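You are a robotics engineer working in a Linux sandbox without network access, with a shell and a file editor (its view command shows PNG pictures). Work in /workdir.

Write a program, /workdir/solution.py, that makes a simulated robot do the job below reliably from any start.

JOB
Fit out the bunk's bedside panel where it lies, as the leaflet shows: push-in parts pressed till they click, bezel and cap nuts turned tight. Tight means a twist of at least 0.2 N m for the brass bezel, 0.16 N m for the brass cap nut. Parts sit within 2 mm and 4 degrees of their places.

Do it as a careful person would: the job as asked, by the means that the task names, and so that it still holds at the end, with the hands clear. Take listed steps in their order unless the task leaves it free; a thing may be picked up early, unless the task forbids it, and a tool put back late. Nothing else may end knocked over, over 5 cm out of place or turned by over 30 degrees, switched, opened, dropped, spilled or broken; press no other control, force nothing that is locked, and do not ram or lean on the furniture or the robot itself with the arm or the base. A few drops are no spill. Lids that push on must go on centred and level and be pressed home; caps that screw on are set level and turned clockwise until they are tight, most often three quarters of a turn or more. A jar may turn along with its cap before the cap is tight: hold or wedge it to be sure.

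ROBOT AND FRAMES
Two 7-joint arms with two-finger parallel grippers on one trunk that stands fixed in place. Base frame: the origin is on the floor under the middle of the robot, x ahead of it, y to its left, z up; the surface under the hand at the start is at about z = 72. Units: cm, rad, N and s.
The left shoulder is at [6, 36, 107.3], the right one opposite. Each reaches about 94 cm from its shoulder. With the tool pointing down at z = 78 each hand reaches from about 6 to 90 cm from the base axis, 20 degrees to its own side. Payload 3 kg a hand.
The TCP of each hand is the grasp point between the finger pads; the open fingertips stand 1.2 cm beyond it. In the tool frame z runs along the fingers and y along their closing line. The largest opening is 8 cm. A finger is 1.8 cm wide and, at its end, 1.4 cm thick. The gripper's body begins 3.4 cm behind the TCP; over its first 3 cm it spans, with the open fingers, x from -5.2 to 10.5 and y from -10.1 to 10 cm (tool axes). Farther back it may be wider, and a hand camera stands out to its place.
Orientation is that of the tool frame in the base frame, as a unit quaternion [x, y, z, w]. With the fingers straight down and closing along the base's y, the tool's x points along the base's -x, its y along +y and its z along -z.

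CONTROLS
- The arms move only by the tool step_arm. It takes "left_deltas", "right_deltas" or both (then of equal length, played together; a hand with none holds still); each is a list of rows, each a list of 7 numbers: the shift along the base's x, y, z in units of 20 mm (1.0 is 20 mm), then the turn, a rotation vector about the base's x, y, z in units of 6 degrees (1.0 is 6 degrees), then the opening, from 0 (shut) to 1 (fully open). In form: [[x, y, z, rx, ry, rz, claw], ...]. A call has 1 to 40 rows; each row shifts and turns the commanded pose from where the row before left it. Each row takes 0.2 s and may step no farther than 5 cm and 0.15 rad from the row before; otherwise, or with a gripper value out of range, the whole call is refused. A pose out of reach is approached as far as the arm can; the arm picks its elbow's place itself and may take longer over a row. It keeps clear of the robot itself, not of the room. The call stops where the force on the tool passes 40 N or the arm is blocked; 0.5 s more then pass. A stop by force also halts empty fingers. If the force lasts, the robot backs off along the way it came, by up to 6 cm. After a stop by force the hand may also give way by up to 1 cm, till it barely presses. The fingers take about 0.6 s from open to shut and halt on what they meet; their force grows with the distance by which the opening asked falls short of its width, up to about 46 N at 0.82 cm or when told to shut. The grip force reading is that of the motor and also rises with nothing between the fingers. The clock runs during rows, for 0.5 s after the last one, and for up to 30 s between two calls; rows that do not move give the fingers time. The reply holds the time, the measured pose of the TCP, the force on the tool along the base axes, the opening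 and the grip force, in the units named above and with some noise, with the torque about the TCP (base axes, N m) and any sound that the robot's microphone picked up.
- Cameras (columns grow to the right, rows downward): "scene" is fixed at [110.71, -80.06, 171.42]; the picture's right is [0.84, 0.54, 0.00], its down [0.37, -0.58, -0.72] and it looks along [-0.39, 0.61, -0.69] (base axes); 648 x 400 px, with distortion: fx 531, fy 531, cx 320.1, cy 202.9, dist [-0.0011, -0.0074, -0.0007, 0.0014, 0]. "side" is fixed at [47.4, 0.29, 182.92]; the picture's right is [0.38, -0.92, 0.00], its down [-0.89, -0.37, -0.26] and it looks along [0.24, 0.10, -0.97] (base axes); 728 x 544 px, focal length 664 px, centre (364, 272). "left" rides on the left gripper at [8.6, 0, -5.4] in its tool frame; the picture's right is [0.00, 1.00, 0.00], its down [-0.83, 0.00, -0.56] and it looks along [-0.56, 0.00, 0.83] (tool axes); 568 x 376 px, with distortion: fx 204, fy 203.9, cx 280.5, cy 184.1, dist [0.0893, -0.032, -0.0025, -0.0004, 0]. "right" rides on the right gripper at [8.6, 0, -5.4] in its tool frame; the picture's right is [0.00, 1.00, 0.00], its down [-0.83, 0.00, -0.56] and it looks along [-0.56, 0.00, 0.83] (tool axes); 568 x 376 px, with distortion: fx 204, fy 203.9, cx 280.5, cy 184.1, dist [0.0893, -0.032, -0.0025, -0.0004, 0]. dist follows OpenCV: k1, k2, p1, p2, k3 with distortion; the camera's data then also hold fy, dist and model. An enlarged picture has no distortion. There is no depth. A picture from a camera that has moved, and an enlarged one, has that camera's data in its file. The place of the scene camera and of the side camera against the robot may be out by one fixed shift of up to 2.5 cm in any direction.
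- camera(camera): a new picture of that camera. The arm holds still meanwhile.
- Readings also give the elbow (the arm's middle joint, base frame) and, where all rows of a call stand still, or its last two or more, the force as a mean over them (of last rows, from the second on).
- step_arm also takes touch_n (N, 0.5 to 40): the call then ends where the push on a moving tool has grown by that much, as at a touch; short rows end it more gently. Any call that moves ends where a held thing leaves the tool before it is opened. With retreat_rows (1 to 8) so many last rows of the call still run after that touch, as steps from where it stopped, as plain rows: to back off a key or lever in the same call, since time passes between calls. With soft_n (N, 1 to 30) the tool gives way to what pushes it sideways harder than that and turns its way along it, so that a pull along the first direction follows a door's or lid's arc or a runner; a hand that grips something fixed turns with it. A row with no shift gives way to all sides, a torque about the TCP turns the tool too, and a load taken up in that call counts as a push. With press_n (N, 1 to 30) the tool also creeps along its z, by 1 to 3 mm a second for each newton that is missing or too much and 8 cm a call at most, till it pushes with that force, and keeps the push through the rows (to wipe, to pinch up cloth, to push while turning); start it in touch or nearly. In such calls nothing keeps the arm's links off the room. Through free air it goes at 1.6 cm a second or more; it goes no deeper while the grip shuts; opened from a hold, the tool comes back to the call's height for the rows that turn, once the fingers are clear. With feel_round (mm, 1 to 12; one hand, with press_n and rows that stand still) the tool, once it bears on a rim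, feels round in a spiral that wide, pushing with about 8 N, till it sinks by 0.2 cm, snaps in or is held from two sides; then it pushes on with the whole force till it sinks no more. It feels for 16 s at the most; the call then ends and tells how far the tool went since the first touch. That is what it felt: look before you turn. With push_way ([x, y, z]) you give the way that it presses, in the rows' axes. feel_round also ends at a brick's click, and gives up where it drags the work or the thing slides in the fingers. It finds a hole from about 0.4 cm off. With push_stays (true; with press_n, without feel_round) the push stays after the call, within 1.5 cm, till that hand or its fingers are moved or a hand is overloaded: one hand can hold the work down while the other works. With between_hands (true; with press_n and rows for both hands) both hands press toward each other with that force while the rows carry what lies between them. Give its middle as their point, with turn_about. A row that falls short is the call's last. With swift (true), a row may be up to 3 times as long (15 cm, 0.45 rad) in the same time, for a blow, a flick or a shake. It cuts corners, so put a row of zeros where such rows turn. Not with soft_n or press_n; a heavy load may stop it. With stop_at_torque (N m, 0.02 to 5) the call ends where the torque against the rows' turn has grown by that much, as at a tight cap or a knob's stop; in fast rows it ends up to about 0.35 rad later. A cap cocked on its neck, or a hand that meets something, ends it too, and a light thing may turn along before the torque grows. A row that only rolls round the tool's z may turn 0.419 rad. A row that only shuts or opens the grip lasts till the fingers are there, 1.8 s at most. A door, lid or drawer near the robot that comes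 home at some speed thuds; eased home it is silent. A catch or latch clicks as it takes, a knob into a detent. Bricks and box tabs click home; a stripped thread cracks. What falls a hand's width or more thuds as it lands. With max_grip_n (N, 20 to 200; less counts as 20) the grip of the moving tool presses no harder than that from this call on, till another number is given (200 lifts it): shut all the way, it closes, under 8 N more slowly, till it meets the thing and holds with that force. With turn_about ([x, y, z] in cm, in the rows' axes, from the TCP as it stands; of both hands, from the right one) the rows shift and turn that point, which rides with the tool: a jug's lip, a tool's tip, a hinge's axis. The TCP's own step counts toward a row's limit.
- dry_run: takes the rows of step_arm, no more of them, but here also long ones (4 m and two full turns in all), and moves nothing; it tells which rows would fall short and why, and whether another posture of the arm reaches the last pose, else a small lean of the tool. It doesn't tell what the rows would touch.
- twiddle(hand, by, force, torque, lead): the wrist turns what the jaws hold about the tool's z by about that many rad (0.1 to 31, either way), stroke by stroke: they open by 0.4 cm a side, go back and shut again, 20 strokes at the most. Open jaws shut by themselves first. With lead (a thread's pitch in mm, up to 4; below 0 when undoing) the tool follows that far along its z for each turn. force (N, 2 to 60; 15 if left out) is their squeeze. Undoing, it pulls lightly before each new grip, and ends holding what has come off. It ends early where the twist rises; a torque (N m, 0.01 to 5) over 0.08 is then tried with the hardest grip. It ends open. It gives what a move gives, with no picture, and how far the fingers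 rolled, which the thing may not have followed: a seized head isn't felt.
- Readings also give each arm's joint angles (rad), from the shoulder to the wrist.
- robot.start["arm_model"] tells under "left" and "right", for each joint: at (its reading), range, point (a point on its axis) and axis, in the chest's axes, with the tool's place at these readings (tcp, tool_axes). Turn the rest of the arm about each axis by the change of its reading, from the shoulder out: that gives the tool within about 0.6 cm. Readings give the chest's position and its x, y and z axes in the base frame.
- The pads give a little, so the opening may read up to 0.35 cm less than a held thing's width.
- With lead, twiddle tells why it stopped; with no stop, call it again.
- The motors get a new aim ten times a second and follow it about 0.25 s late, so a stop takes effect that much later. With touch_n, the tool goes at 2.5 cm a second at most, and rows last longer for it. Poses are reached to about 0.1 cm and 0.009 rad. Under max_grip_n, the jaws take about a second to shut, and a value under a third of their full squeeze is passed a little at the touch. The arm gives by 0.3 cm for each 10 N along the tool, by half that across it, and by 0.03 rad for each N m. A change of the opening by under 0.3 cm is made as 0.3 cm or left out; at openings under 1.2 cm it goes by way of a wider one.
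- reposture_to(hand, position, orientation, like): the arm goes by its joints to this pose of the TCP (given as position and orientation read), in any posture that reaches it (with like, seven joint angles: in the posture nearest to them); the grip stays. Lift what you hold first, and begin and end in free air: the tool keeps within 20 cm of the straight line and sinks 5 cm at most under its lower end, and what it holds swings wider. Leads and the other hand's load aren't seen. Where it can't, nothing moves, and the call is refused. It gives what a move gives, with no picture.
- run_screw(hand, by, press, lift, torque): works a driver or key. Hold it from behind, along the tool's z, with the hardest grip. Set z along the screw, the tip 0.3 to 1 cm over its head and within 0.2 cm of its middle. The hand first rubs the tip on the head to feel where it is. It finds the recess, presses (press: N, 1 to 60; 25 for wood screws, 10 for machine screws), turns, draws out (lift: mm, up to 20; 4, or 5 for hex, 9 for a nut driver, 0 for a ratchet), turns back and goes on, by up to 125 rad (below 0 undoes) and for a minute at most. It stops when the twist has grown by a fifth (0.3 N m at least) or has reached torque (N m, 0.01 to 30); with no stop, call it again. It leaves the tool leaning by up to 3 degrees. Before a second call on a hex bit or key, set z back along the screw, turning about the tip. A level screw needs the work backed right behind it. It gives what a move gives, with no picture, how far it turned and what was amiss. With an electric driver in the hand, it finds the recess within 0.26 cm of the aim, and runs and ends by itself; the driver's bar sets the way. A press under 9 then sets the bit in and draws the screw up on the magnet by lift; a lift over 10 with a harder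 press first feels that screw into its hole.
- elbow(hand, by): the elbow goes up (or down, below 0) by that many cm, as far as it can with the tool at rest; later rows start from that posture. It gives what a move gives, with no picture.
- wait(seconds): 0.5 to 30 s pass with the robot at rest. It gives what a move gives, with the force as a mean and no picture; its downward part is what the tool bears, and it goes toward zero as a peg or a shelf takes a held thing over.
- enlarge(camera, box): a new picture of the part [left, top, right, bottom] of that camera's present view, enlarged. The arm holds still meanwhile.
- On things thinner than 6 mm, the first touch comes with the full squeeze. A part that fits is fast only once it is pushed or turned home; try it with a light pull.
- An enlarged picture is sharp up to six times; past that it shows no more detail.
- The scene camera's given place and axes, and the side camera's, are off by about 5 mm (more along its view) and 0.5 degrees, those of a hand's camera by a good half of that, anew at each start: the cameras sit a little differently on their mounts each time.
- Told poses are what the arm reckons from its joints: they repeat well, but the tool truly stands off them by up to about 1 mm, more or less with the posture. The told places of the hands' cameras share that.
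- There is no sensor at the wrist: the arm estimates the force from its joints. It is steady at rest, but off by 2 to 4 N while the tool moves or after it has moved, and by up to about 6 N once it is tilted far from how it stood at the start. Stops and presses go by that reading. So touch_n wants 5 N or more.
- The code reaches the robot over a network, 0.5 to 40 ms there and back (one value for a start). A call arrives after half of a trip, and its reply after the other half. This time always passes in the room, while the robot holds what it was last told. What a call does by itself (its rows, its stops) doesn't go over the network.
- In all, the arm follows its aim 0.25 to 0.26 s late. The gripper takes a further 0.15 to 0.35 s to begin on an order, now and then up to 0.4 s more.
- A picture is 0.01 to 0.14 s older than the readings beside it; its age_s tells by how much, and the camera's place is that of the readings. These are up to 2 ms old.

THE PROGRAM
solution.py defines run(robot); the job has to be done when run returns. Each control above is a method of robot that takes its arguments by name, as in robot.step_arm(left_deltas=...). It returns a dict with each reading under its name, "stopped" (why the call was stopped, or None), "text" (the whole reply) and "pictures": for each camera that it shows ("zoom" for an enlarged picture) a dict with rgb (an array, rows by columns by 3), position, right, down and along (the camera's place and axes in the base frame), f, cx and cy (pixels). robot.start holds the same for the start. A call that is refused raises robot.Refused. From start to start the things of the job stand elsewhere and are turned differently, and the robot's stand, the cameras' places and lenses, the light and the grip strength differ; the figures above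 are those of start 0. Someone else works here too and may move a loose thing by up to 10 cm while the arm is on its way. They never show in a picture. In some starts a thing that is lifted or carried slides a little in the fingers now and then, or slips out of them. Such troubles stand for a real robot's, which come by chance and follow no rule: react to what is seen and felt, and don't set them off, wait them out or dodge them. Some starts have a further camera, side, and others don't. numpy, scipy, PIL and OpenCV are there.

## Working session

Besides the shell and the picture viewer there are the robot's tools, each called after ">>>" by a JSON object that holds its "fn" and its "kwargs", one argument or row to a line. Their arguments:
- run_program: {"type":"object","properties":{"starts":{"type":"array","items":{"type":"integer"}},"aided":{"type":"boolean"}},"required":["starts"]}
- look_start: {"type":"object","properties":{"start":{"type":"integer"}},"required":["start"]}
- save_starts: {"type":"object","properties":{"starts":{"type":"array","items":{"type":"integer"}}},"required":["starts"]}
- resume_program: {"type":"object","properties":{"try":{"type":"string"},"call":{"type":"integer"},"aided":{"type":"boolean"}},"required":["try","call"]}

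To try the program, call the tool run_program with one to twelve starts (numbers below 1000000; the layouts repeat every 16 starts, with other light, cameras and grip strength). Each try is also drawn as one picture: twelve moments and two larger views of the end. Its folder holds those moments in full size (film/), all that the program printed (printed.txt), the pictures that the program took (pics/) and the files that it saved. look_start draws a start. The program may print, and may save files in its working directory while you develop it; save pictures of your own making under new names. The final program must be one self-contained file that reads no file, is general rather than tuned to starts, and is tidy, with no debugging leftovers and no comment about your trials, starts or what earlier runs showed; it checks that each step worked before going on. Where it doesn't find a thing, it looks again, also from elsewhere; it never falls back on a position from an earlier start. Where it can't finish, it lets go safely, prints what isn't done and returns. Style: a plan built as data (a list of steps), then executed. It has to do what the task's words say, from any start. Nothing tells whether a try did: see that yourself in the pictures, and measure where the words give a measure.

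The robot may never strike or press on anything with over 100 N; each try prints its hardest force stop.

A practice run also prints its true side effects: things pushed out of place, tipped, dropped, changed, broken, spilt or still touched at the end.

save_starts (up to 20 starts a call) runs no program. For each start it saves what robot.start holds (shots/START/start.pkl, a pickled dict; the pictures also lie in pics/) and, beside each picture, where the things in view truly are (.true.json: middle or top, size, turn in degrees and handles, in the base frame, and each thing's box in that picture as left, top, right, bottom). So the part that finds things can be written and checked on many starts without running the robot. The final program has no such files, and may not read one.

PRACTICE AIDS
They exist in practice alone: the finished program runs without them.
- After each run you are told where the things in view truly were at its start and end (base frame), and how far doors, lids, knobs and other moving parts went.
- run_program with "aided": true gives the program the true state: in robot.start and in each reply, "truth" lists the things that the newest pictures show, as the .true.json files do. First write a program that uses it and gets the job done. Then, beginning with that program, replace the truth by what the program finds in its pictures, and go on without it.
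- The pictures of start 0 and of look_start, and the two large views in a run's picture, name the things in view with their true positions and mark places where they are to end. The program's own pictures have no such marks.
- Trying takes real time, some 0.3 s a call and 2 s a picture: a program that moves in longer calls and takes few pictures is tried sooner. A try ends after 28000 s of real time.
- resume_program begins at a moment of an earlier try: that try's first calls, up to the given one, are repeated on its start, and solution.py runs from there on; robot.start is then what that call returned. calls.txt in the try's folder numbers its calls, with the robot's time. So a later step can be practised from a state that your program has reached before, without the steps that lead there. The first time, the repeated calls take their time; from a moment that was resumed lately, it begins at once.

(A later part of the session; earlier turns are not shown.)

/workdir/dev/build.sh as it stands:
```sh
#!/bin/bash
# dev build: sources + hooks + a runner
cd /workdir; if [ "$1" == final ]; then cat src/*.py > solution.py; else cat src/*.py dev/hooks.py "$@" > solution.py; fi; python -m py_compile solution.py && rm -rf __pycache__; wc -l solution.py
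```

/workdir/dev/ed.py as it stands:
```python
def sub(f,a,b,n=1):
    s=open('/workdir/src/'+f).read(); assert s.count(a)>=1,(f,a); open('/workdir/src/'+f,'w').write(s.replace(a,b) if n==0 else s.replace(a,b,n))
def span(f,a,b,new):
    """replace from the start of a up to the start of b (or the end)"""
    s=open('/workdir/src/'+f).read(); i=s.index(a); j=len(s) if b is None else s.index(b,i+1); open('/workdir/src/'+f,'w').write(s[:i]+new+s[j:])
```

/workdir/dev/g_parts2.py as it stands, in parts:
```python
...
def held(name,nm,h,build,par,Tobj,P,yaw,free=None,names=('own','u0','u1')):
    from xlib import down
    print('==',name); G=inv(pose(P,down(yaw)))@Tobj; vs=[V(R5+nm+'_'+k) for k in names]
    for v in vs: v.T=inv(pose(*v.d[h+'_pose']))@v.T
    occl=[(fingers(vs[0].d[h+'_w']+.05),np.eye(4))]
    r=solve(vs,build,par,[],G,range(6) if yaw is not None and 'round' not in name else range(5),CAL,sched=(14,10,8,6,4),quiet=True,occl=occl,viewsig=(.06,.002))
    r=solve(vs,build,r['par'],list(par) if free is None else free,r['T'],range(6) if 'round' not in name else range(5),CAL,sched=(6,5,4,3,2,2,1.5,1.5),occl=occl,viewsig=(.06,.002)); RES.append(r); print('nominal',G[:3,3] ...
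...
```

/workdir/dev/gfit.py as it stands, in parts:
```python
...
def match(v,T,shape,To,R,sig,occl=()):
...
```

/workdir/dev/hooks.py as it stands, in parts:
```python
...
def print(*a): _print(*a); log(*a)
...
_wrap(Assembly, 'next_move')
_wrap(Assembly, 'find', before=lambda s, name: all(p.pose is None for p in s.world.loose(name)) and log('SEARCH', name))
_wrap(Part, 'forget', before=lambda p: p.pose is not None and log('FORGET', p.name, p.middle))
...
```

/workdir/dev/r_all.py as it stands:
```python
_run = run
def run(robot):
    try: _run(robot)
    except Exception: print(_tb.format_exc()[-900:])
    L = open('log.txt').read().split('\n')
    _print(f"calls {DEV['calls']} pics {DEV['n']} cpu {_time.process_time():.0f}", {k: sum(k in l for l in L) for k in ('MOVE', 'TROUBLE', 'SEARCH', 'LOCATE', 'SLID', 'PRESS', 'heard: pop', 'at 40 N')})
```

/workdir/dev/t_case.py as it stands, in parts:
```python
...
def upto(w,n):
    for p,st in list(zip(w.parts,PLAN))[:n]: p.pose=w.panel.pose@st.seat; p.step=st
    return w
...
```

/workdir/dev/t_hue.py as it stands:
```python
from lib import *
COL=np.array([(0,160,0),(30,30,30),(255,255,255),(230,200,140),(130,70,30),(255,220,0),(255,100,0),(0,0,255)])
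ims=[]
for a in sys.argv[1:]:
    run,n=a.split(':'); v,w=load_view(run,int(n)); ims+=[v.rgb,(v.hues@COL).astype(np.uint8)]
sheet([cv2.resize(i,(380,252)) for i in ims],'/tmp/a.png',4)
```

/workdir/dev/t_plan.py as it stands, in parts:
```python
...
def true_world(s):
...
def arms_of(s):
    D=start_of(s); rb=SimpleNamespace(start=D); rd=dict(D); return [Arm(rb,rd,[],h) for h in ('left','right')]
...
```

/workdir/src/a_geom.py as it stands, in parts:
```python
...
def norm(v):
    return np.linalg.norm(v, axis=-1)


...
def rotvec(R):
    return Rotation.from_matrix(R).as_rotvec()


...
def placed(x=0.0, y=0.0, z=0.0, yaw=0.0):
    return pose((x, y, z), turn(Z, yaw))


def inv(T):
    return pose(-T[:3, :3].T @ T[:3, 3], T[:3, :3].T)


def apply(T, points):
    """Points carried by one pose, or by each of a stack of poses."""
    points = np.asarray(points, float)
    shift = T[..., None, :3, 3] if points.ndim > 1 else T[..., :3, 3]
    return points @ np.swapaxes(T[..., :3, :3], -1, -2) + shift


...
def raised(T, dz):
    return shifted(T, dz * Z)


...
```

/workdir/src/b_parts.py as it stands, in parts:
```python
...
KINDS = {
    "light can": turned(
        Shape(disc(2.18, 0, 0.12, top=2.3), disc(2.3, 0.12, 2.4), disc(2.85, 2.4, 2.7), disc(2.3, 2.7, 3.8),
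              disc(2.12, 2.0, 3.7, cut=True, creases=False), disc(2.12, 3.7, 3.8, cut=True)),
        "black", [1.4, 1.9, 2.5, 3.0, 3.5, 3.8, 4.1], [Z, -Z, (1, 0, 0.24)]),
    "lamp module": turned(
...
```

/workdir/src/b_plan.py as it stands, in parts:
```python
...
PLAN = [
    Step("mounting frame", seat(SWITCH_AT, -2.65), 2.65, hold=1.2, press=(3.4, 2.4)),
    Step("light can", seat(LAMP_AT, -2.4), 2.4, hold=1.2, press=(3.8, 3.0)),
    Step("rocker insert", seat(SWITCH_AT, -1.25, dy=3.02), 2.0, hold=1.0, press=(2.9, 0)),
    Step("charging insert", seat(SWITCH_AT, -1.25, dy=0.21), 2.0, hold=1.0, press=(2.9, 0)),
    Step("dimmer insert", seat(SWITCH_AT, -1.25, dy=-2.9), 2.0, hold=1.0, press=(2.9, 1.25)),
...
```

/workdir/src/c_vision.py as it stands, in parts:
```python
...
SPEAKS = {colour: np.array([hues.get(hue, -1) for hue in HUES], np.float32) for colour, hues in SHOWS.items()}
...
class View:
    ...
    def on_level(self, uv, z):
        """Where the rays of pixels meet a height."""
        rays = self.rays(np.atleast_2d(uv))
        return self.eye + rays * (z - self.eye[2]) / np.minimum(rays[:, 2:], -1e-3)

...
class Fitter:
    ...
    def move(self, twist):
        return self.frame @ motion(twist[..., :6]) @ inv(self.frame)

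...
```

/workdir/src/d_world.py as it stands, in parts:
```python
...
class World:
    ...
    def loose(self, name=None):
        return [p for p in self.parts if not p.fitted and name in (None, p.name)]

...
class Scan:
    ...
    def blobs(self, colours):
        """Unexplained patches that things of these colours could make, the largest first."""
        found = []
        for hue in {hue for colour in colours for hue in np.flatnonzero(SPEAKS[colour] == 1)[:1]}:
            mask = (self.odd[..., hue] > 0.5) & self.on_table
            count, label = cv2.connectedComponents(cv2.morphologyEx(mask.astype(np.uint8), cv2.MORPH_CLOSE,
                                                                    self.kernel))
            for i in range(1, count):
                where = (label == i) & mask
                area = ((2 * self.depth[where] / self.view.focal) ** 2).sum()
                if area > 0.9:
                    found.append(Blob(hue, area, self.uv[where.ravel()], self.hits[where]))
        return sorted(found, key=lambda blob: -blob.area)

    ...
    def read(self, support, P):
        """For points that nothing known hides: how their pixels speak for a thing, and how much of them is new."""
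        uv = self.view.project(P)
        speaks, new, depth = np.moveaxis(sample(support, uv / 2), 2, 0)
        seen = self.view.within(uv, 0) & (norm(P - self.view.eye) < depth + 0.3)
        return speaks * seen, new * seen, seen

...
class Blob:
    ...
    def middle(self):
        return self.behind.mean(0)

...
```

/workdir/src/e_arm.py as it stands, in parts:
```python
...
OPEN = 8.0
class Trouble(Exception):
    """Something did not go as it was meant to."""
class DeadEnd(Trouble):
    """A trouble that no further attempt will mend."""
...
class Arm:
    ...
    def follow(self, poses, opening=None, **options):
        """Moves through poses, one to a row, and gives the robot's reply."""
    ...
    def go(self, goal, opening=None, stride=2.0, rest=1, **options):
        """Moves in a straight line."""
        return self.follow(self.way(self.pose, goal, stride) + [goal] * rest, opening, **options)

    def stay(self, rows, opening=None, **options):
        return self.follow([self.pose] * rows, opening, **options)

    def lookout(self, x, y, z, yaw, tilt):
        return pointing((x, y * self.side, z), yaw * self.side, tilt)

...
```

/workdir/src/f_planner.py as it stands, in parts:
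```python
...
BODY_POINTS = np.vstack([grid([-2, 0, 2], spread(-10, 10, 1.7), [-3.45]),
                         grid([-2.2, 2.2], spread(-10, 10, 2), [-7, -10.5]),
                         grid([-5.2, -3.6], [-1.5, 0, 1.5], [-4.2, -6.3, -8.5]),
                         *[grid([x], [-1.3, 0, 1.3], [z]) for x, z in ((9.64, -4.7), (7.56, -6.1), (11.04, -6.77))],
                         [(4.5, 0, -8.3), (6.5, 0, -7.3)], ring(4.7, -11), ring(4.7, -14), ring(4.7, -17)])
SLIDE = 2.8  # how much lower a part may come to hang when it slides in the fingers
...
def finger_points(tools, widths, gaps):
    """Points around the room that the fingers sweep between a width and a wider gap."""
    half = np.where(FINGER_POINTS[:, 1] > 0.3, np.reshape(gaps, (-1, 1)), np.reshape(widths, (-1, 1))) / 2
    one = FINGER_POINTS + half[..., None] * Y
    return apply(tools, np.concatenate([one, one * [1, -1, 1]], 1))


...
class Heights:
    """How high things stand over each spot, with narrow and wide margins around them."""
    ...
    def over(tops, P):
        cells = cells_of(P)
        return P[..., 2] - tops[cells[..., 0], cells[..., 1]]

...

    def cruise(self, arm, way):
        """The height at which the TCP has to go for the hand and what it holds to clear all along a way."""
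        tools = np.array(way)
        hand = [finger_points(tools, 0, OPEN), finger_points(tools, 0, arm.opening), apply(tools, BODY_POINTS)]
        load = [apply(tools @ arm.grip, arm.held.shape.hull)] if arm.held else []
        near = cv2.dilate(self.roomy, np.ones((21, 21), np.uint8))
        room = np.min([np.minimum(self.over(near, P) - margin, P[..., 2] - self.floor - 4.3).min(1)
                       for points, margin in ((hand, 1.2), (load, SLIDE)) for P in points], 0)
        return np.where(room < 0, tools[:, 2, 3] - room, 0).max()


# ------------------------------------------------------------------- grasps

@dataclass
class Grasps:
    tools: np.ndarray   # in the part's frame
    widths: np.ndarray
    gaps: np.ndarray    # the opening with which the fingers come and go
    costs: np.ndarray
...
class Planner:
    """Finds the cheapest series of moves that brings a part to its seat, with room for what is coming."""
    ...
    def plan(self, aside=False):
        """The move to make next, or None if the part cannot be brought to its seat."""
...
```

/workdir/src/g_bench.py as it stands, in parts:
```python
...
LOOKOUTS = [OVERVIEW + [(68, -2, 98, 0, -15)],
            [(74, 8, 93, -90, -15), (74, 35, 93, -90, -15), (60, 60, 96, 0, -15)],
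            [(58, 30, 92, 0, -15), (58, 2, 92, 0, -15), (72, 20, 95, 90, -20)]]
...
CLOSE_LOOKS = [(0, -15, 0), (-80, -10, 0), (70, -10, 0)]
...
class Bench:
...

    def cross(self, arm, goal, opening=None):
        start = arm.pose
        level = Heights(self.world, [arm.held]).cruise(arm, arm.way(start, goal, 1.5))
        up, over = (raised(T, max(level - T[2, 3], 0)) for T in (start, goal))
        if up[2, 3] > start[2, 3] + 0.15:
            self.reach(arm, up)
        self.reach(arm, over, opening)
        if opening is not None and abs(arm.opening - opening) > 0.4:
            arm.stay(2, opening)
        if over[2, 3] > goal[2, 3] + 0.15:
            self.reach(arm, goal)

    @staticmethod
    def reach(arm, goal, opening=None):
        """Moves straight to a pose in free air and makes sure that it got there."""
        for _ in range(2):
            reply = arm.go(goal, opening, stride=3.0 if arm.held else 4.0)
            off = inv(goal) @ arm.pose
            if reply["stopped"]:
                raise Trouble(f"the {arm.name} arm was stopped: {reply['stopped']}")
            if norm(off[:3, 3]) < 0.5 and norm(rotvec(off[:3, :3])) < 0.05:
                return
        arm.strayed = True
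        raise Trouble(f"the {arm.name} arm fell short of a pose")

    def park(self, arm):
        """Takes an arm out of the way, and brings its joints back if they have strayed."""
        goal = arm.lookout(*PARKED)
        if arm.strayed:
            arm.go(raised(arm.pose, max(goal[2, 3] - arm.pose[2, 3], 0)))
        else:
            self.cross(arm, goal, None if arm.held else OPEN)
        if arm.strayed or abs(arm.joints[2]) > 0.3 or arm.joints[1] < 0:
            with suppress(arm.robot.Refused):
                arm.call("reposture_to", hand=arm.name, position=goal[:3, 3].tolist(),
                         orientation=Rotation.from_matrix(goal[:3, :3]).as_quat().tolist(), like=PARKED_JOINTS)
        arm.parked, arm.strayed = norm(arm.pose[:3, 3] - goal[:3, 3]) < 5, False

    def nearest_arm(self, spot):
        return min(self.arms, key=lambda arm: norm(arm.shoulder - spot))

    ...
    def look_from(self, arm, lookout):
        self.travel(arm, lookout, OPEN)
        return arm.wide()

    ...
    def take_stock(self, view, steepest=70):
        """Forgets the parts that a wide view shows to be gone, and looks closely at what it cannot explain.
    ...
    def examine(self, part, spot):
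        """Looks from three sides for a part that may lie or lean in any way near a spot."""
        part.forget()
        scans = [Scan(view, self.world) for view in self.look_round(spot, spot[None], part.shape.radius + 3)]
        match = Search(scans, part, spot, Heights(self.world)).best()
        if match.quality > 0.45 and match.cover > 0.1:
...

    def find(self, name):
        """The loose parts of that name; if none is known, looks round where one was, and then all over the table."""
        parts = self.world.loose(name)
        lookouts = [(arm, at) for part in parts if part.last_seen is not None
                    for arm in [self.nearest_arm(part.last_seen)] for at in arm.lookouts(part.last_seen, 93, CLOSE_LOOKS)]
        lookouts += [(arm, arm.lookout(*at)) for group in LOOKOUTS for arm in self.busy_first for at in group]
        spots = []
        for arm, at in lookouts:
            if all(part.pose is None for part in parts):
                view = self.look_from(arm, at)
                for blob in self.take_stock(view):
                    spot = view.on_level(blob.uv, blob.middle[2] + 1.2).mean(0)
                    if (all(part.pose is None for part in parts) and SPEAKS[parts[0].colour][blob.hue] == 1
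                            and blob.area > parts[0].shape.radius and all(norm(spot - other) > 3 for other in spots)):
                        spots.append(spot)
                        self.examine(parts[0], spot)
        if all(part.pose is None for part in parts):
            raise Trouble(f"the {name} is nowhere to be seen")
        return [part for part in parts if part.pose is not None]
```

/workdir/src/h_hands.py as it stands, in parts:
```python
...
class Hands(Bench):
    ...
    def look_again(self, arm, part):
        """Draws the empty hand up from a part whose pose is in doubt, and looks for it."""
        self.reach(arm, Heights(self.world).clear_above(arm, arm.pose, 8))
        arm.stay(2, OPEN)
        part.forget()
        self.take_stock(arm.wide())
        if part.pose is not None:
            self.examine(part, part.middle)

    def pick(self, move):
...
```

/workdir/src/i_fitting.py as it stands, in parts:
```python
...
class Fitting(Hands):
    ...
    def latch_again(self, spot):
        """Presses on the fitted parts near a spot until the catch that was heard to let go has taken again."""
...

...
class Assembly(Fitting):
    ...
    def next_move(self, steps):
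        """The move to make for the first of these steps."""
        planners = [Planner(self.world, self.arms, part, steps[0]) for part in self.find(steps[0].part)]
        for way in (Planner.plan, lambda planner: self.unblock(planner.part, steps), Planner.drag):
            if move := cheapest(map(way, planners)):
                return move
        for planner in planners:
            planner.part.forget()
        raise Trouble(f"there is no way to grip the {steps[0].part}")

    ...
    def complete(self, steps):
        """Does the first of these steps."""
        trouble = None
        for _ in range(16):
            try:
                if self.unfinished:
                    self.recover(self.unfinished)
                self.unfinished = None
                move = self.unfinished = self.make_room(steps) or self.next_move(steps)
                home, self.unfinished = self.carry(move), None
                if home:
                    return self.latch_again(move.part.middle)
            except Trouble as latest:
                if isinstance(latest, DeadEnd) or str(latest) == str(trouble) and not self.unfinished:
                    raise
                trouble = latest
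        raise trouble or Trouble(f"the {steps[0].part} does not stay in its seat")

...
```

```bash
cd /workdir; sed -n 6,30p /tmp/s11.txt; echo; head -12 /tmp/s2.txt; echo; cat /tmp/s4.txt | grep -v "^MOVE\|FITTED"; for s in 0 7 11; do grep -B4 "^DROPPED" runs/029_start$s/log.txt | tail -5 | sed 's/  */ /g' | cut -c1-200; done
```

```text
MOVE mounting frame r g[0. 0. 4.05] w4.40 | [ 71.54 -18.56 79.27] y91.1 t0.1 r-0.8 -> SEAT [ 77.54 -12.48 76.57] y90.0 t-0.0 r-0.0 cost 5.5
FITTED True
MOVE light can l g[0. 0. 4.1] w4.60 | [56.58 21.42 76.11] y-75.0 t0.0 r-0.0 -> SEAT [77.04 7.02 76.87] y180.0 t-0.0 r0.0 cost 6.2
DROPPED light can at [62.43 17.3 79.87]
 TRUE light can [62.0, 34.7, 73.9] yaw-57.0 tilt0 z[72.0, 75.8] 
TROUBLE in enter : the left arm was stopped: the held thing left the tool
SEARCH light can
MOVE light can l g[ 0. -0. 4.1] w4.60 | [62.05 34.67 76.12] y-120.0 t-0.1 r0.0 -> SEAT [77.04 7.02 76.87] y180.0 t-0.0 r0.0 cost 6.0
FITTED True
MOVE rocker insert r g[0.9 0. 1.45] w2.40 | [ 65.03 -56.49 73.72] y-16.1 t0.0 r-0.1 -> put [ 63.04 -11.37 76.87] y90.0 t-0.0 r-0.0 cost 16.7
DROPPED rocker insert at [ 64.04 -36.86 78.76]
 TRUE rocker insert [63.1, -28.4, 73.2] yaw-70.0 tilt90 z[72.0, 74.4] 
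TROUBLE in carry : the right arm was stopped: the held thing left the tool
LOCATE rocker insert views[83, 84, 85] spot[ 63.27 -28.35 73.23] -> [ 63.24 -28.38 73.37] up[-0. 1. 0.] x110 z20 score19.4 cover0.88 q0.86 6.7s
MOVE rocker insert r g[-0. 0.9 3.3] w1.60 | [ 64.87 -27.78 74.28] y20.4 t-29.9 r-0.1 -> put [ 63.49 -20.26 78.47] y120.0 t60.0 r-0.0 cost 14.8
MOVE rocker insert r g[0. 0. 3.3] w1.60 | [ 63.09 -19.47 78.47] y120.0 t-0.0 r-0.0 -> SEAT [77.54 -9.46 77.22] y180.0 t-0.0 r0.0 cost 5.4
FITTED True
MOVE charging insert r g[ 0.9 -0. 1.45] w2.00 | [ 56.14 -47.87 73.92] y-20.7 t-15.0 r-0.1 -> put [ 63.04 -19.48 77.07] y90.0 t-15.0 r-0.0 cost 16.8
DROPPED charging insert at [ 59.06 -36.15 78.98]
 TRUE charging insert [58.6, -32.7, 73.0] yaw-58.0 tilt90 z[72.0, 74.0] 
TROUBLE in carry : the right arm was stopped: the held thing left the tool
LOCATE charging insert views[98, 99, 100] spot[ 58.69 -32.67 73.03] -> [ 58.63 -32.68 73.25] up[ 0. 1. -0.] x31 z-59 score21.5 cover0.96 q0.85 7.0s
MOVE charging insert r g[-0. 0.9 1.8] w2.00 | [ 58.81 -32.99 74.14] y121.4 t30.1 r-0.2 -> put [ 63.49 -20.26 76.97] y-60.0 t-60.0 r0.0 cost 11.8
MOVE charging insert r g[0.9 0. 1.8] w2.00 | [ 58.83 -33.01 74.03] y121.4 t30.1 r-0.2 -> put [ 63.49 -20.26 76.97] y-60.0 t-60.0 r0.0 cost 11.8
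MOVE charging insert r g[0. 0. 3.3] w2.00 | [ 63.13 -19.52 78.47] y120.0 t-0.0 r-0.0 -> SEAT [ 77.54 -12.27 77.22] y90.0 t-0.0 r-0.0 cost 5.4

MOVE dimmer insert r g[1.69 0.33 1.16] w3.61 | [87.01 -5.86 74.84] y-159.8 t-30.0 r0.0 -> put [62.74 -8.69 77.99] y134.6 t-30.0 r0.0 cost 26.2 ROUGH
DROPPED dimmer insert at [80.11 -7.12 79.14]
 TRUE dimmer insert [77.1, -5.2, 73.2] yaw179.0 tilt90 z[72.0, 74.4] 
TROUBLE in carry : the right arm was stopped: the held thing left the tool
MOVE mounting frame r g[ 1.5 -0. 4.05] w4.40 | [ 56.39 -26.2 76.01] y100.4 t0.0 r-0.0 -> SEAT [77.57 -3.98 76.52] y90.0 t0.0 r-0.0 cost 6.2
FITTED False
MOVE mounting frame r g[ 1.5 -0. 4.05] w4.40 | [77.62 -3.62 78.39] y90.0 t-5.2 r0.3 -> SEAT [77.57 -3.98 76.52] y90.0 t0.0 r-0.0 cost 6.4
FITTED False
MOVE mounting frame r g[1.5 0. 4.05] w4.40 | [77.57 -3.62 78.4 ] y90.0 t-5.3 r0.1 -> SEAT [77.57 -3.98 76.52] y90.0 t0.0 r-0.0 cost 6.3
FITTED False
MOVE mounting frame r g[1.5 0. 4.05] w4.40 | [77.61 -3.62 78.4 ] y90.0 t-5.3 r0.2 -> SEAT [77.57 -3.98 76.52] y90.0 t0.0 r-0.0 cost 6.4
FITTED False

DROPPED mounting frame at [ 80.51 -25.3 79.73]
 TRUE mounting frame [78.9, -25.2, 75.5] yaw160.0 tilt0 z[73.8, 77.2] 
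TROUBLE in enter : the right arm was stopped: the held thing left the tool
LOCATE mounting frame views[60, 61, 62] spot[ 78.99 -25.27 75.53] -> [ 78.96 -25.25 75.59] up[ 0. -0.01 1. ] x160 z-87 score118.6 cover0.96 q0.82 12.6s
DROPPED light can at [66.13 26.05 79.97]
 TRUE light can [69.7, 29.8, 74.6] yaw135.0 tilt79 z[70.3, 78.9] 
TROUBLE in enter : the left arm was stopped: the held thing left the tool
LOCATE light can views[72, 73, 74] spot[69.71 29.76 74.7 ] -> [69.69 29.73 74.82] up[-0.84 -0.49 0.22] x-13 z56 score31.7 cover0.66 q0.57 9.5s
SLID light can [-0.2 -0.14 -0.07] [ 0.1 -0.23 0.11]
DROPPED rocker insert at [ 62.84 -12.54 78.79]
 TRUE rocker insert [60.1, -28.1, 72.8] yaw68.0 tilt90 z[72.0, 73.6] 
TROUBLE in carry : the right arm was stopped: the held thing left the tool
SEARCH rocker insert
DROPPED charging insert at [ 64.91 -17.98 79.12]
 TRUE charging insert [64.6, -15.8, 73.0] yaw13.0 tilt90 z[72.0, 74.0] 
TROUBLE in carry : the right arm was stopped: the held thing left the tool
LOCATE charging insert views[107, 108, 109] spot[ 64.67 -15.8 73.04] -> [ 64.65 -15.84 73.12] up[ 1. -0.01 0. ] x5 z104 score19.8 cover0.97 q0.78 7.4s
TROUBLE in sight : the dimmer insert is not where it was
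LOCATE dimmer insert views[125, 126, 127] spot[ 55.74 -33.94 73.22] -> [ 55.73 -33.95 73.28] up[ 1. -0. 0.] x-179 z-71 score19.2 cover0.55 q0.81 9.2s
DROPPED dimmer insert at [ 61.37 -14.45 81.03]
 TRUE dimmer insert [62.0, -20.1, 73.2] yaw0.0 tilt90 z[72.0, 74.4] 
TROUBLE in carry : the right arm was stopped: the held thing left the tool
 #214 420s r step3 -> [ 57.74 -22.55 80.91] y63.0 t30.3 r0.0 w2.35 F[ 1.9 1.8 -2.7] M[-0.02 -0.01 0.03] 
 #215 424s r step18 -> [ 62.18 -13.01 80.86] y-31.5 t-39.7 r26.2 w2.35 F[-1.9 2. -1.6] M[ 0.13 -0.17 -0.07] 
 #216 425s r step2 -> [ 62.18 -13.01 80.87] y-31.5 t-39.7 r26.2 w3.85 F[-2. 2.1 -1.5] M[ 0.14 -0.17 -0.07] 
 #217 429s r step5 -> [ 62.18 -13.01 80.87] y-31.5 t-39.7 r26.2 w0.00 F[-1.9 2.1 -1.5] M[ 0.14 -0.17 -0.07] heard: thud
DROPPED rocker insert at [ 61.72 -12.31 80.46]
 #259 513s l step3 -> [ 57.1 -22.87 81.05] y-8.9 t29.7 r0.1 w2.34 F[-0.4 -2. -1.4] M[ 0.06 -0.21 -0.01] 
 #260 516s l step9 -> [ 58.89 -18.35 81.04] y-57.9 t12.5 r34.9 w2.34 F[-0.4 -3.8 -0.4] M[ 0.26 -0.17 0.03] 
 #261 517s l step2 -> [ 58.89 -18.35 81.04] y-57.9 t12.5 r34.9 w3.85 F[-0.3 -3.7 -0.3] M[ 0.26 -0.16 0.02] heard: thud, thud
 #262 520s l step5 -> [ 58.89 -18.35 81.04] y-57.9 t12.5 r34.9 w0.00 F[-0.3 -3.8 -0.3] M[ 0.27 -0.17 0.04] heard: thud
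DROPPED rocker insert at [ 59.68 -18.35 80.14]
 #331 638s r step3 -> [ 61.23 -40.37 80.67] y83.2 t-45.0 r-0.0 w2.38 F[ 0. -1.6 2.3] M[ 0.56 -0.05 0.2 ] 
 #332 641s r step12 -> [ 62.75 -23.54 80.68] y89.0 t31.2 r1.4 w2.38 F[ 0.1 0.4 -0.2] M[-0.17 0.17 0.07] 
 #333 642s r step2 -> [ 62.75 -23.53 80.67] y89.0 t31.2 r1.4 w3.85 F[0.1 0.4 0. ] M[-0.17 0.16 0.08] heard: thud
 #334 645s r step5 -> [ 62.75 -23.53 80.67] y89.0 t31.2 r1.4 w0.00 F[0.1 0.4 0. ] M[-0.18 0.16 0.07] heard: thud
DROPPED dimmer insert at [ 62.75 -22.7 80.12]
```

```bash
cd /workdir; for r in 023_start11 023_start12 023_start3 025_start16 025_start17 025_start19 025_start26 025_start31; do python - runs/$r/log.txt <<'E'
import sys,re
L=open(sys.argv[1]).read().split('\n'); c=lambda l:re.sub(r' +',' ',re.sub(r' F\[.*?\] M\[.*?\]','',l))[:150]
i=[k for k,l in enumerate(L) if 'left the tool' in l and l.startswith('   #')][0]
m=[l for l in L[:i] if l.startswith('MOVE')][-1]; name=re.match(r'MOVE (.*) [lr] g\[',m)[1]
print(sys.argv[1][5:-8],name); 
for l in [l for l in L[:i+1] if ' step' in l][-3:]: print('  ',c(l))
print('  ->',[c(l) for l in L[i:] if 'identify' in l and ': '+name in l and 'good=True' in l][:1])
E
done
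```

```text
023_start11 peg
    #562 1256s r step4 {'touch_n': 8} -> [ 80.66 -31.47 79.36] y-105.2 t-56.8 r-0.2 w2.02 stopped in row 3 (right hand): TOUCH; 
    #563 1271s r step4 {'press_n': 10, 'feel_round': 3, 'push_way': [0, 0, -1]} -> [ 80.54 -31.17 78.67] y-106.9 t-57.5 r0.2 w0.83 the right tool went si
    #564 1273s r step10 {'press_n': 8, 'push_way': [0, 0, -1], 'soft_n': 3} -> [ 80.51 -31.22 78.35] y-106.9 t-57.5 r0.2 w0.00 stopped in row 4 (right ha
  -> [' identify brown 13 at[ 81.42 -27.6 72.64]: peg [ 80.82 -27.75 74.76] up[1. 0. 0.05] x-113 z67 score14.7 cover0.71 q0.45 sight0.99 good=True 1.0s']
023_start12 charging insert
    #214 338s r step2 -> [70.48 4.09 79.63] y90.5 t29.8 r0.0 w1.92 
    #215 339s r step3 -> [70.51 4.1 83.68] y90.5 t29.9 r-0.0 w1.92 
    #216 342s r step28 -> [70.49 -4.87 83.73] y24.5 t15.8 r36.7 w0.00 stopped in row 10 (right hand): the held thing left the tool; the commanded pose is
  -> [' identify blue 17 at[53.91 -6.77 71.98]: charging insert [54.4 -6.8 73.01] up[-0. 1. -0.] x6 z-84 score27.7 cover0.96 q0.85 sight0.99 good=True 2.5s']
023_start3 mounting frame
    #91 138s r step4 -> [ 65.97 -60.88 76.27] y-0.8 t0.1 r-0.3 w4.27 
    #92 139s r step2 -> [ 65.91 -60.88 78.8 ] y-0.8 t0.1 r-0.3 w4.27 
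    #93 140s r step2 -> [ 65.94 -60.93 80.51] y-0.8 t0.1 r-0.3 w3.27 stopped in row 2 (right hand): the held thing left the tool; the commanded pose is n
  -> [' identify orange 55 at[ 65.75 -56.33 71.95]: mounting frame [ 65.23 -56.79 73.96] up[ 0. -0.99 0.17] x9 z99 score90.1 cover0.98 q0.82 sight1.00 good=T']
025_start16 mounting frame
    #96 183s r step3 {'touch_n': 10} -> [ 63.21 -18.26 76.13] y-84.1 t-0.2 r0.0 w5.35 
    #97 184s r step4 -> [ 63.22 -18.26 76.09] y-84.1 t-0.2 r0.0 w4.27 
    #98 186s r step2 -> [ 63.2 -18.29 78.57] y-84.1 t-0.2 r0.0 w2.04 stopped in row 2 (right hand): the held thing left the tool; the commanded pose is n
  -> [' identify orange 64 at[ 63.18 -19.56 71.99]: mounting frame [ 63.19 -18.82 73.7 ] up[-0. -0. 1.] x101 z116 score122.7 cover0.97 q0.92 sight1.00 good=T']
025_start17 dimmer insert
    #278 510s r step4 -> [ 64.27 -29.28 73.94] y85.5 t-45.1 r-0.2 w2.36 
    #279 511s r step2 -> [ 64.28 -29.29 76.48] y85.7 t-45.0 r-0.1 w2.36 
    #280 512s r step3 -> [ 64.31 -29.32 82.35] y85.6 t-44.9 r-0.2 w0.00 stopped in row 3 (right hand): the held thing left the tool; the commanded pose i
  -> [' identify black 10 at[ 58.36 -25.35 71.95]: dimmer insert [ 58.79 -25.35 73.13] up[ 1. -0. 0.] x-14 z94 score17.9 cover0.42 q0.78 sight0.99 good=True ']
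025_start19 charging insert
    #186 326s r step2 -> [ 85.22 -48.78 76.52] y170.4 t-15.1 r0.3 w2.81 
    #187 326s r step2 -> [ 85.23 -48.79 78.43] y170.4 t-15.1 r0.3 w2.81 
    #188 328s r step26 -> [ 80. -43.18 78.43] y130.2 t-7.0 r-4.9 w0.00 stopped in row 6 (right hand): the held thing left the tool; the commanded pose is
  -> [' identify blue 9 at[ 81.93 -46.15 72. ]: charging insert [ 82.08 -46.34 73.03] up[ 1. 0. -0.] x108 z39 score21.7 cover0.98 q0.93 sight0.99 good=True 3']
025_start26 dimmer insert
    #261 491s r step2 -> [ 88.69 -31.65 76.56] y-124.7 t-45.0 r0.2 w2.38 
    #262 492s r step3 -> [ 88.67 -31.58 80.94] y-124.5 t-45.0 r0.1 w2.38 
    #263 494s r step32 -> [ 82.15 -28.83 80.86] y-70.4 t-29.0 r29.5 w0.00 stopped in row 8 (right hand): the held thing left the tool; the commanded pose
  -> [' identify black 9 at[102.03 -32.48 71.97]: dimmer insert [100.65 -32.15 73.16] up[ 1. -0. -0.] x-101 z-18 score21.1 cover0.49 q0.85 sight0.99 good=Tru']
025_start31 rocker insert
    #153 265s r step4 -> [ 62.98 -14.45 78.46] y29.5 t-0.3 r-0.4 w1.52 
    #154 266s r step2 -> [ 62.97 -14.35 80.94] y29.5 t-0.3 r-0.4 w1.52 
    #155 268s r step7 -> [77.16 -4.89 81.74] y1.0 t-0.1 r0.2 w0.00 stopped in row 6 (right hand): the held thing left the tool; the commanded pose is now
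  -> [' identify white 9 at[72.94 -8.04 75.18]: rocker insert [72.54 -7.77 76.75] up[-0. 0. 1.] x102 z24 score20.2 cover0.94 q0.79 sight0.98 good=True 3.5s']
```

```bash
cd /workdir; grep -A8 "^DROPPED" runs/029_start2/log.txt | sed 's/  */ /g' | cut -c1-200 | head -12; cd dev; python t_hue.py 029_start2:56 029_start2:57 029_start0:73 029_start0:76 029_start0:99 029_start0:112
```

```text
DROPPED dimmer insert at [80.11 -7.12 79.14]
 TRUE dimmer insert [77.1, -5.2, 73.2] yaw179.0 tilt90 z[72.0, 74.4] 
TROUBLE in carry : the right arm was stopped: the held thing left the tool
RECOVER
 #89 178s r step3 -> [79.48 -6.82 80.91] y179.8 t-25.8 r-0.7 w0.00 F[ 2.3 -1.8 -0.3] M[-0.02 0.21 -0.02] 
 #90 179s r step3 -> [79.48 -6.82 80.91] y179.8 t-25.8 r-0.7 w4.65 F[ 2.5 -2. -0.4] M[ 0. 0.23 -0.01] 
 #91 180s r step3 -> [79.52 -6.8 88.95] y179.6 t-25.8 r-0.7 w4.65 F[ 0.8 -2.1 0.5] M[0.07 0.08 0.2 ] 
 #92 182s r step2 -> [79.52 -6.79 88.94] y179.8 t-25.8 r-0.7 w8.01 F[ 0.8 -2.3 0.5] M[0.1 0.07 0.19] 
FORGET dimmer insert [80.11 -7.12 79.14]
```

View /tmp/a.png

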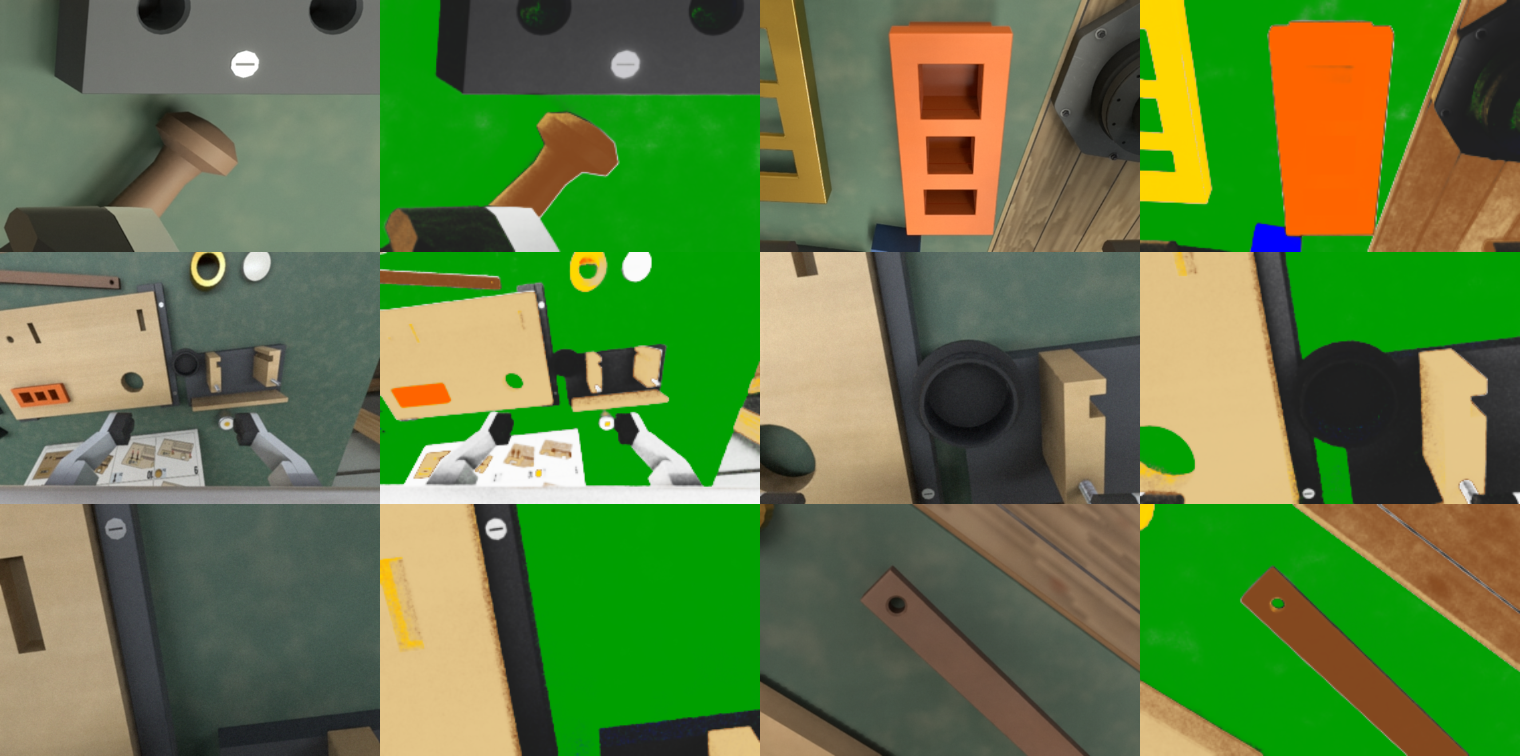

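```bash
cd /workdir/dev; python - <<'E'
from ed import *
sub('d_world.py','''            count, label = cv2.connectedComponents(cv2.morphologyEx(mask.astype(np.uint8), cv2.MORPH_CLOSE,
                                                                    self.kernel))
            for i in range(1, count):
''','''            closed = cv2.morphologyEx(mask.astype(np.uint8), cv2.MORPH_CLOSE, self.kernel)
            label = cv2.connectedComponents(closed)[1]
            for i in np.unique(label[cv2.erode(closed, None) > 0]):  # thinner ones are fringes along edges
''')
span('f_planner.py','    def cruise(self, arm, way):','# ------------------------------------------------------------------- grasps','''    def cruise(self, arm, way):
        """The poses of a way, raised until the hand and what it holds clear everything.

        A part is carried no higher than it has to be, so that it does not fall far if it slips.
        """
        tools = np.array(way)
        hand = [finger_points(tools, 0, OPEN), finger_points(tools, 0, arm.opening), apply(tools, BODY_POINTS)]
        load = [apply(tools @ arm.grip, arm.held.shape.hull)] if arm.held else []
        near = cv2.dilate(self.roomy, np.ones((21, 21), np.uint8))
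        room = np.min([np.minimum(self.over(near, P) - margin, P[..., 2] - self.floor - 4.3).min(1)
                       for points, margin in ((hand, 1.2), (load, SLIDE)) for P in points], 0)
        rows = np.arange(len(way))
        fall = (1.5 if arm.held else 0) * np.maximum(abs(rows - rows[:, None]) - 1, 0)
        levels = (np.where(room < 0, tools[:, 2, 3] - room, 0) - fall).max(1)
        return [raised(tool, max(level - tool[2, 3], 0)) for tool, level in zip(way, levels)]


''')
span('g_bench.py','    def cross(self, arm, goal, opening=None):','    def park(self','''    def cross(self, arm, goal, opening=None):
        start = arm.pose
        up, *via, over = Heights(self.world, [arm.held]).cruise(arm, [start, *arm.way(start, goal, 3.0)])
        if up[2, 3] > start[2, 3] + 0.15:
            self.reach(arm, up)
        self.reach(arm, over, opening, via)
        if opening is not None and abs(arm.opening - opening) > 0.4:
            arm.stay(2, opening)
        if over[2, 3] > goal[2, 3] + 0.15:
            self.reach(arm, goal)

    @staticmethod
    def reach(arm, goal, opening=None, via=()):
        """Moves to a pose in free air, straight or by way of others, and makes sure that it got there."""
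        for way in (via, ()):
            reply = arm.follow([*way, goal, goal], opening) if way else arm.go(goal, opening, stride=3.0)
            off = inv(goal) @ arm.pose
            if reply["stopped"]:
                raise Trouble(f"the {arm.name} arm was stopped: {reply['stopped']}")
            if norm(off[:3, 3]) < 0.5 and norm(rotvec(off[:3, :3])) < 0.05:
                return
        arm.strayed = True
        raise Trouble(f"the {arm.name} arm fell short of a pose")

''')
span('g_bench.py','    def find(self, name):',None,'''    def find(self, parts):
        """Those of some parts whose place is known; if none, looks round where they were and all over the table."""
        lookouts = [(arm, at) for part in parts if part.last_seen is not None
                    for arm in [self.nearest_arm(part.last_seen)] for at in arm.lookouts(part.last_seen, 93, CLOSE_LOOKS)]
        lookouts += [(arm, arm.lookout(*at)) for group in LOOKOUTS for arm in self.busy_first for at in group]
        spots = []
        for arm, at in lookouts:
            if all(part.pose is None for part in parts):
                view = self.look_from(arm, at)
                for blob in self.take_stock(view):
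                    spot = view.on_level(blob.uv, blob.middle[2] + 1.2).mean(0)
                    if (all(part.pose is None for part in parts) and SPEAKS[parts[0].colour][blob.hue] == 1
                            and blob.area > 0.7 * parts[0].shape.radius and all(norm(spot - old) > 3 for old in spots)):
                        spots.append(spot)
                        self.examine(parts[0], spot)
        if all(part.pose is None for part in parts):
            raise DeadEnd(f"the {parts[0].name} is nowhere to be seen")
        return [part for part in parts if part.pose is not None]
''')
sub('h_hands.py','''        if part.pose is not None:
            self.examine(part, part.middle)
''','''        self.find([part])
        if not part.examined:
            self.examine(part, part.middle)
''')
sub('i_fitting.py','''        planners = [Planner(self.world, self.arms, part, steps[0]) for part in self.find(steps[0].part)]
''','''        parts = self.find(self.world.loose(steps[0].part))
        planners = [Planner(self.world, self.arms, part, steps[0]) for part in parts]
''')
E
sed -i "s/_wrap(Assembly, 'find', before=lambda s, name: all(p.pose is None for p in s.world.loose(name)) and log('SEARCH', name))/_wrap(Assembly, 'find', before=lambda s, parts: all(p.pose is None for p in parts) and log('SEARCH', parts[0].name))/" hooks.py; grep -n "SEARCH" hooks.py; cat t_plan.py | head -50
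```

```text
101:_wrap(Assembly, 'find', before=lambda s, parts: all(p.pose is None for p in parts) and log('SEARCH', parts[0].name))
from lib import *
def true_world(s):
    w=World(); yc=YC[s]
    w.set_panel(placed(72,yc,75.15)); w.rack.pose=placed(78.25,yc+32,72); w.block.pose=placed(80,yc-29.5,72)
    w.leaflet.pose=placed(96,yc,72)
    T=truth_of(s)
    for p in w.parts:
        t=[t for t in T if t['name']==p.name]
        if t: p.pose=true_pose(t[0]); T.remove(t[0])
    return w
def arms_of(s):
    D=start_of(s); rb=SimpleNamespace(start=D); rd=dict(D); return [Arm(rb,rd,[],h) for h in ('left','right')]
def describe(m,p):
    a=p.pose@m.grasp; b=m.goal@m.grasp
    f=lambda T:f"{np.round(T[:3,3],1)} yaw{swing_and_yaw(T)[1]:.0f} tilt{-np.degrees(np.arcsin(T[2,0])):.0f} slack{m.arm.posture(T).slack:.2f}"
    return f"{m.arm.name[0]} g{np.round(m.grasp[:3,3],2)} w{m.width:.2f} | {f(a)} -> {'SEAT' if m.place.step else 'DRAG' if not m.width else 'block' if m.place.host else 'put'} {f(b)} cost {m.cost:.1f}{' ROUGH' if m.rough else ''}"

def bench_of(w,s):
    b=Assembly.__new__(Assembly); b.world=w; b.arms=arms_of(s); b.find=lambda name:[p for p in w.loose(name) if p.pose is not None]; return b
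def walk(b,first=0,last=18,quiet=True):
    for n in range(first,last):
        if not b.find(PLAN[n].part): print('  no pose',PLAN[n].part); p=b.world.loose(PLAN[n].part)[0]; p.pose=b.world.panel.pose@PLAN[n].seat; p.step=PLAN[n]; continue
        for i in range(6):
            t=time.time()
            try: m=b.make_room(PLAN[n:]) or b.next_move(PLAN[n:])
            except Trouble as e:
                print('  NO PLAN',e,f'{time.time()-t:.1f}s'); p=b.world.loose(PLAN[n].part)[0]; p.pose=b.world.panel.pose@PLAN[n].seat; p.step=PLAN[n]; break
            p=m.part
            if not quiet or not m.place.step and (p.name!=PLAN[n].part or m.rough or i>0) or m.cost>16 or time.time()-t>5: print(' ',n,p.name[-12:].ljust(12),describe(m,p),f'{time.time()-t:.1f}s')
            p.pose=m.goal
            if m.place.step: p.step=m.place.step; break
if __name__=='__main__':
  import os
  for s in map(int,sys.argv[1:]):
    w=true_world(s); print('START',s)
    f=glob.glob(f'../runs/*_start{s}/s0.state')
    if f:
        d=pickle.load(open(sorted(f)[-1],'rb'))
        for k in ('leaflet','rack','block'): getattr(w,k).pose=d['fixtures'][k]
        for p,(T,_) in zip(w.parts,d['parts']):
            if p.name=='peg': p.pose=T
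    walk(bench_of(w,s),quiet=not os.environ.get('ALL'))
```

```bash
cd /workdir/dev; python - <<'E'
from ed import *
sub('g_bench.py','''        up, *via, over = Heights(self.world, [arm.held]).cruise(arm, [start, *arm.way(start, goal, 3.0)])
        if up[2, 3] > start[2, 3] + 0.15:
            self.reach(arm, up)
        self.reach(arm, over, opening, via)
''','''        way = Heights(self.world, [arm.held]).cruise(arm, [start, *arm.way(start, goal, 3.0)])
        up, over = way[0], way[-1]
        if up[2, 3] > start[2, 3] + 0.15:
            self.reach(arm, up)
        self.reach(arm, over, opening, way)
''')
sub('g_bench.py','arm.follow([*way, goal, goal], opening)','arm.follow([*way, goal], opening)')
sub('i_fitting.py','''        trouble = None
        for _ in range(16):
''','''        trouble, misfits = None, 0
        for _ in range(16):
''')
sub('i_fitting.py','''                    return self.latch_again(move.part.middle)
''','''                    return self.latch_again(move.part.middle)
                misfits += bool(move.place.step)
                if misfits > 3:
                    raise DeadEnd(f"the {move.part.name} does not go home")
''')
sub('i_fitting.py','raise trouble or Trouble(f"the {steps[0].part} does not stay in its seat")','raise trouble or Trouble(f"the {steps[0].part} does not get to its seat")')
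s=open('t_plan.py').read().replace("b.find=lambda name:[p for p in w.loose(name) if p.pose is not None]","b.find=lambda parts:[p for p in parts if p.pose is not None]").replace("b.find(PLAN[n].part)","b.find(b.world.loose(PLAN[n].part))"); open('t_plan.py','w').write(s)
E
cat > t_rests.py <<'E'
from t_case import *
# every way that each part can lie, on the table and on the panel: is there a route?
s=0; arms=arms_of(s)
for n in map(int,sys.argv[1:]):
    for i,rest in enumerate(KINDS[PLAN[n].part].rests):
        for xy,z,yaw in (((70,-30),72,20),((68,2),75.15,100)):
            w=upto(true_world(s),n)
            for q in w.parts[n+1:]:
                if q.pose is not None and norm(q.middle[:2]-xy)<9: q.pose=None
            p=w.parts[n]; p.pose=placed(*xy,z,yaw)@rest; out=[]
            for k in range(5):
                m=Planner(w,arms,p,PLAN[n]).plan()
                if m is None: out.append('NONE'); break
                out.append(f"{m.cost:.0f}{'R' if m.rough else ''}"); p.pose=m.goal
                if m.place.step: break
            print(p.name,np.round(rest[2,:3],1),xy,' '.join(out),flush=True)
E
(timeout 560 python t_rests.py 0 1 5 6 7 8 9 > /tmp/r1.txt 2>&1 &  timeout 560 python t_rests.py 2 4 13 14 12 10 > /tmp/r2.txt 2>&1; wait); cat /tmp/r1.txt /tmp/r2.txt | sed 's/  */ /g'
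```

```text
mounting frame [0. 0. 1.] (70, -30) 6
mounting frame [0. 0. 1.] (68, 2) 10
mounting frame [ 0. 0. -1.] (70, -30) NONE
mounting frame [ 0. 0. -1.] (68, 2) NONE
mounting frame [0. 1. 0.2] (70, -30) 15 6
mounting frame [0. 1. 0.2] (68, 2) 23 15 6
mounting frame [ 0. -1. 0.2] (70, -30) 15 6
mounting frame [ 0. -1. 0.2] (68, 2) 23 15 6
light can [0. 0. 1.] (70, -30) 11 6
light can [0. 0. 1.] (68, 2) 6
light can [ 0. 0. -1.] (70, -30) 24 13 6
light can [ 0. 0. -1.] (68, 2) 23 13 6
light can [1. 0. 0.2] (70, -30) 15 6
light can [1. 0. 0.2] (68, 2) 13 6
lamp module [0. 0. 1.] (70, -30) 11 6
lamp module [0. 0. 1.] (68, 2) 6
lamp module [ 0. 0. -1.] (70, -30) 21 12 6
lamp module [ 0. 0. -1.] (68, 2) 21 12 6
lamp module [1. 0. 0.] (70, -30) 18 12 6
lamp module [1. 0. 0.] (68, 2) 12 6
switch cover [0. 0. 1.] (70, -30) 7
switch cover [0. 0. 1.] (68, 2) 9
switch cover [ 0. 0. -1.] (70, -30) NONE
switch cover [ 0. 0. -1.] (68, 2) NONE
opal lens [0. 0. 1.] (70, -30) 12 6
opal lens [0. 0. 1.] (68, 2) 6
opal lens [ 0. 0. -1.] (70, -30) NONE
opal lens [ 0. 0. -1.] (68, 2) NONE
dimmer knob [0. 0. 1.] (70, -30) 5
dimmer knob [0. 0. 1.] (68, 2) 5
dimmer knob [ 0. 0. -1.] (70, -30) 22 13 5
dimmer knob [ 0. 0. -1.] (68, 2) 22 13 5
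dimmer knob [1. 0. 0.] (70, -30) 19 13 5
dimmer knob [1. 0. 0.] (68, 2) 13 5
brass bezel [0. 0. 1.] (70, -30) 10 6
brass bezel [0. 0. 1.] (68, 2) 6
brass bezel [ 0. 0. -1.] (70, -30) 20 12 6
brass bezel [ 0. 0. -1.] (68, 2) 20 12 6
brass bezel [1. 0. 0.] (70, -30) 18 12 6
brass bezel [1. 0. 0.] (68, 2) 12 6
rocker insert [1. 0. 0.] (70, -30) 18 13 6
rocker insert [1. 0. 0.] (68, 2) 13 6
rocker insert [0. 0. 1.] (70, -30) 7
rocker insert [0. 0. 1.] (68, 2) 6
rocker insert [ 0. 0. -1.] (70, -30) 19 13 6
rocker insert [ 0. 0. -1.] (68, 2) 20 13 6
rocker insert [0. 1. 0.] (70, -30) 13 6
rocker insert [0. 1. 0.] (68, 2) 16 6
dimmer insert [1. 0. 0.] (70, -30) 16 12 5
dimmer insert [1. 0. 0.] (68, 2) 12 5
dimmer insert [0. 0. 1.] (70, -30) 6
dimmer insert [0. 0. 1.] (68, 2) 7
book bar [0. 0. 1.] (70, -30) 5
book bar [0. 0. 1.] (68, 2) 10
book bar [0. 1. 0.] (70, -30) NONE
book bar [0. 1. 0.] (68, 2) NONE
brass cap nut [0. 0. 1.] (70, -30) 10 5
brass cap nut [0. 0. 1.] (68, 2) NONE
brass cap nut [ 0. 0. -1.] (70, -30) 23 14 5
brass cap nut [ 0. 0. -1.] (68, 2) NONE
brass cap nut [1. 0. 0.] (70, -30) 19 13 5
brass cap nut [1. 0. 0.] (68, 2) NONE
ledge board [0. 0. 1.] (70, -30) 5
ledge board [0. 0. 1.] (68, 2) 5
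ledge board [0. 1. 0.] (70, -30) NONE
ledge board [0. 1. 0.] (68, 2) NONE
ledge board [ 0. -1. 0.] (70, -30) NONE
ledge board [ 0. -1. 0.] (68, 2) NONE
left ledge bracket [1. 0. 0.] (70, -30) NONE
left ledge bracket [1. 0. 0.] (68, 2) NONE
left ledge bracket [-1. 0. 0.] (70, -30) NONE
left ledge bracket [-1. 0. 0.] (68, 2) NONE
left ledge bracket [0. 1. 0.] (70, -30) NONE
left ledge bracket [0. 1. 0.] (68, 2) NONE
left ledge bracket [ 0. -1. 0.] (70, -30) 13
left ledge bracket [ 0. -1. 0.] (68, 2) 17 13
```

```bash
cd /workdir; dev/build.sh dev/r_all.py
```

```text
2388 solution.py
```

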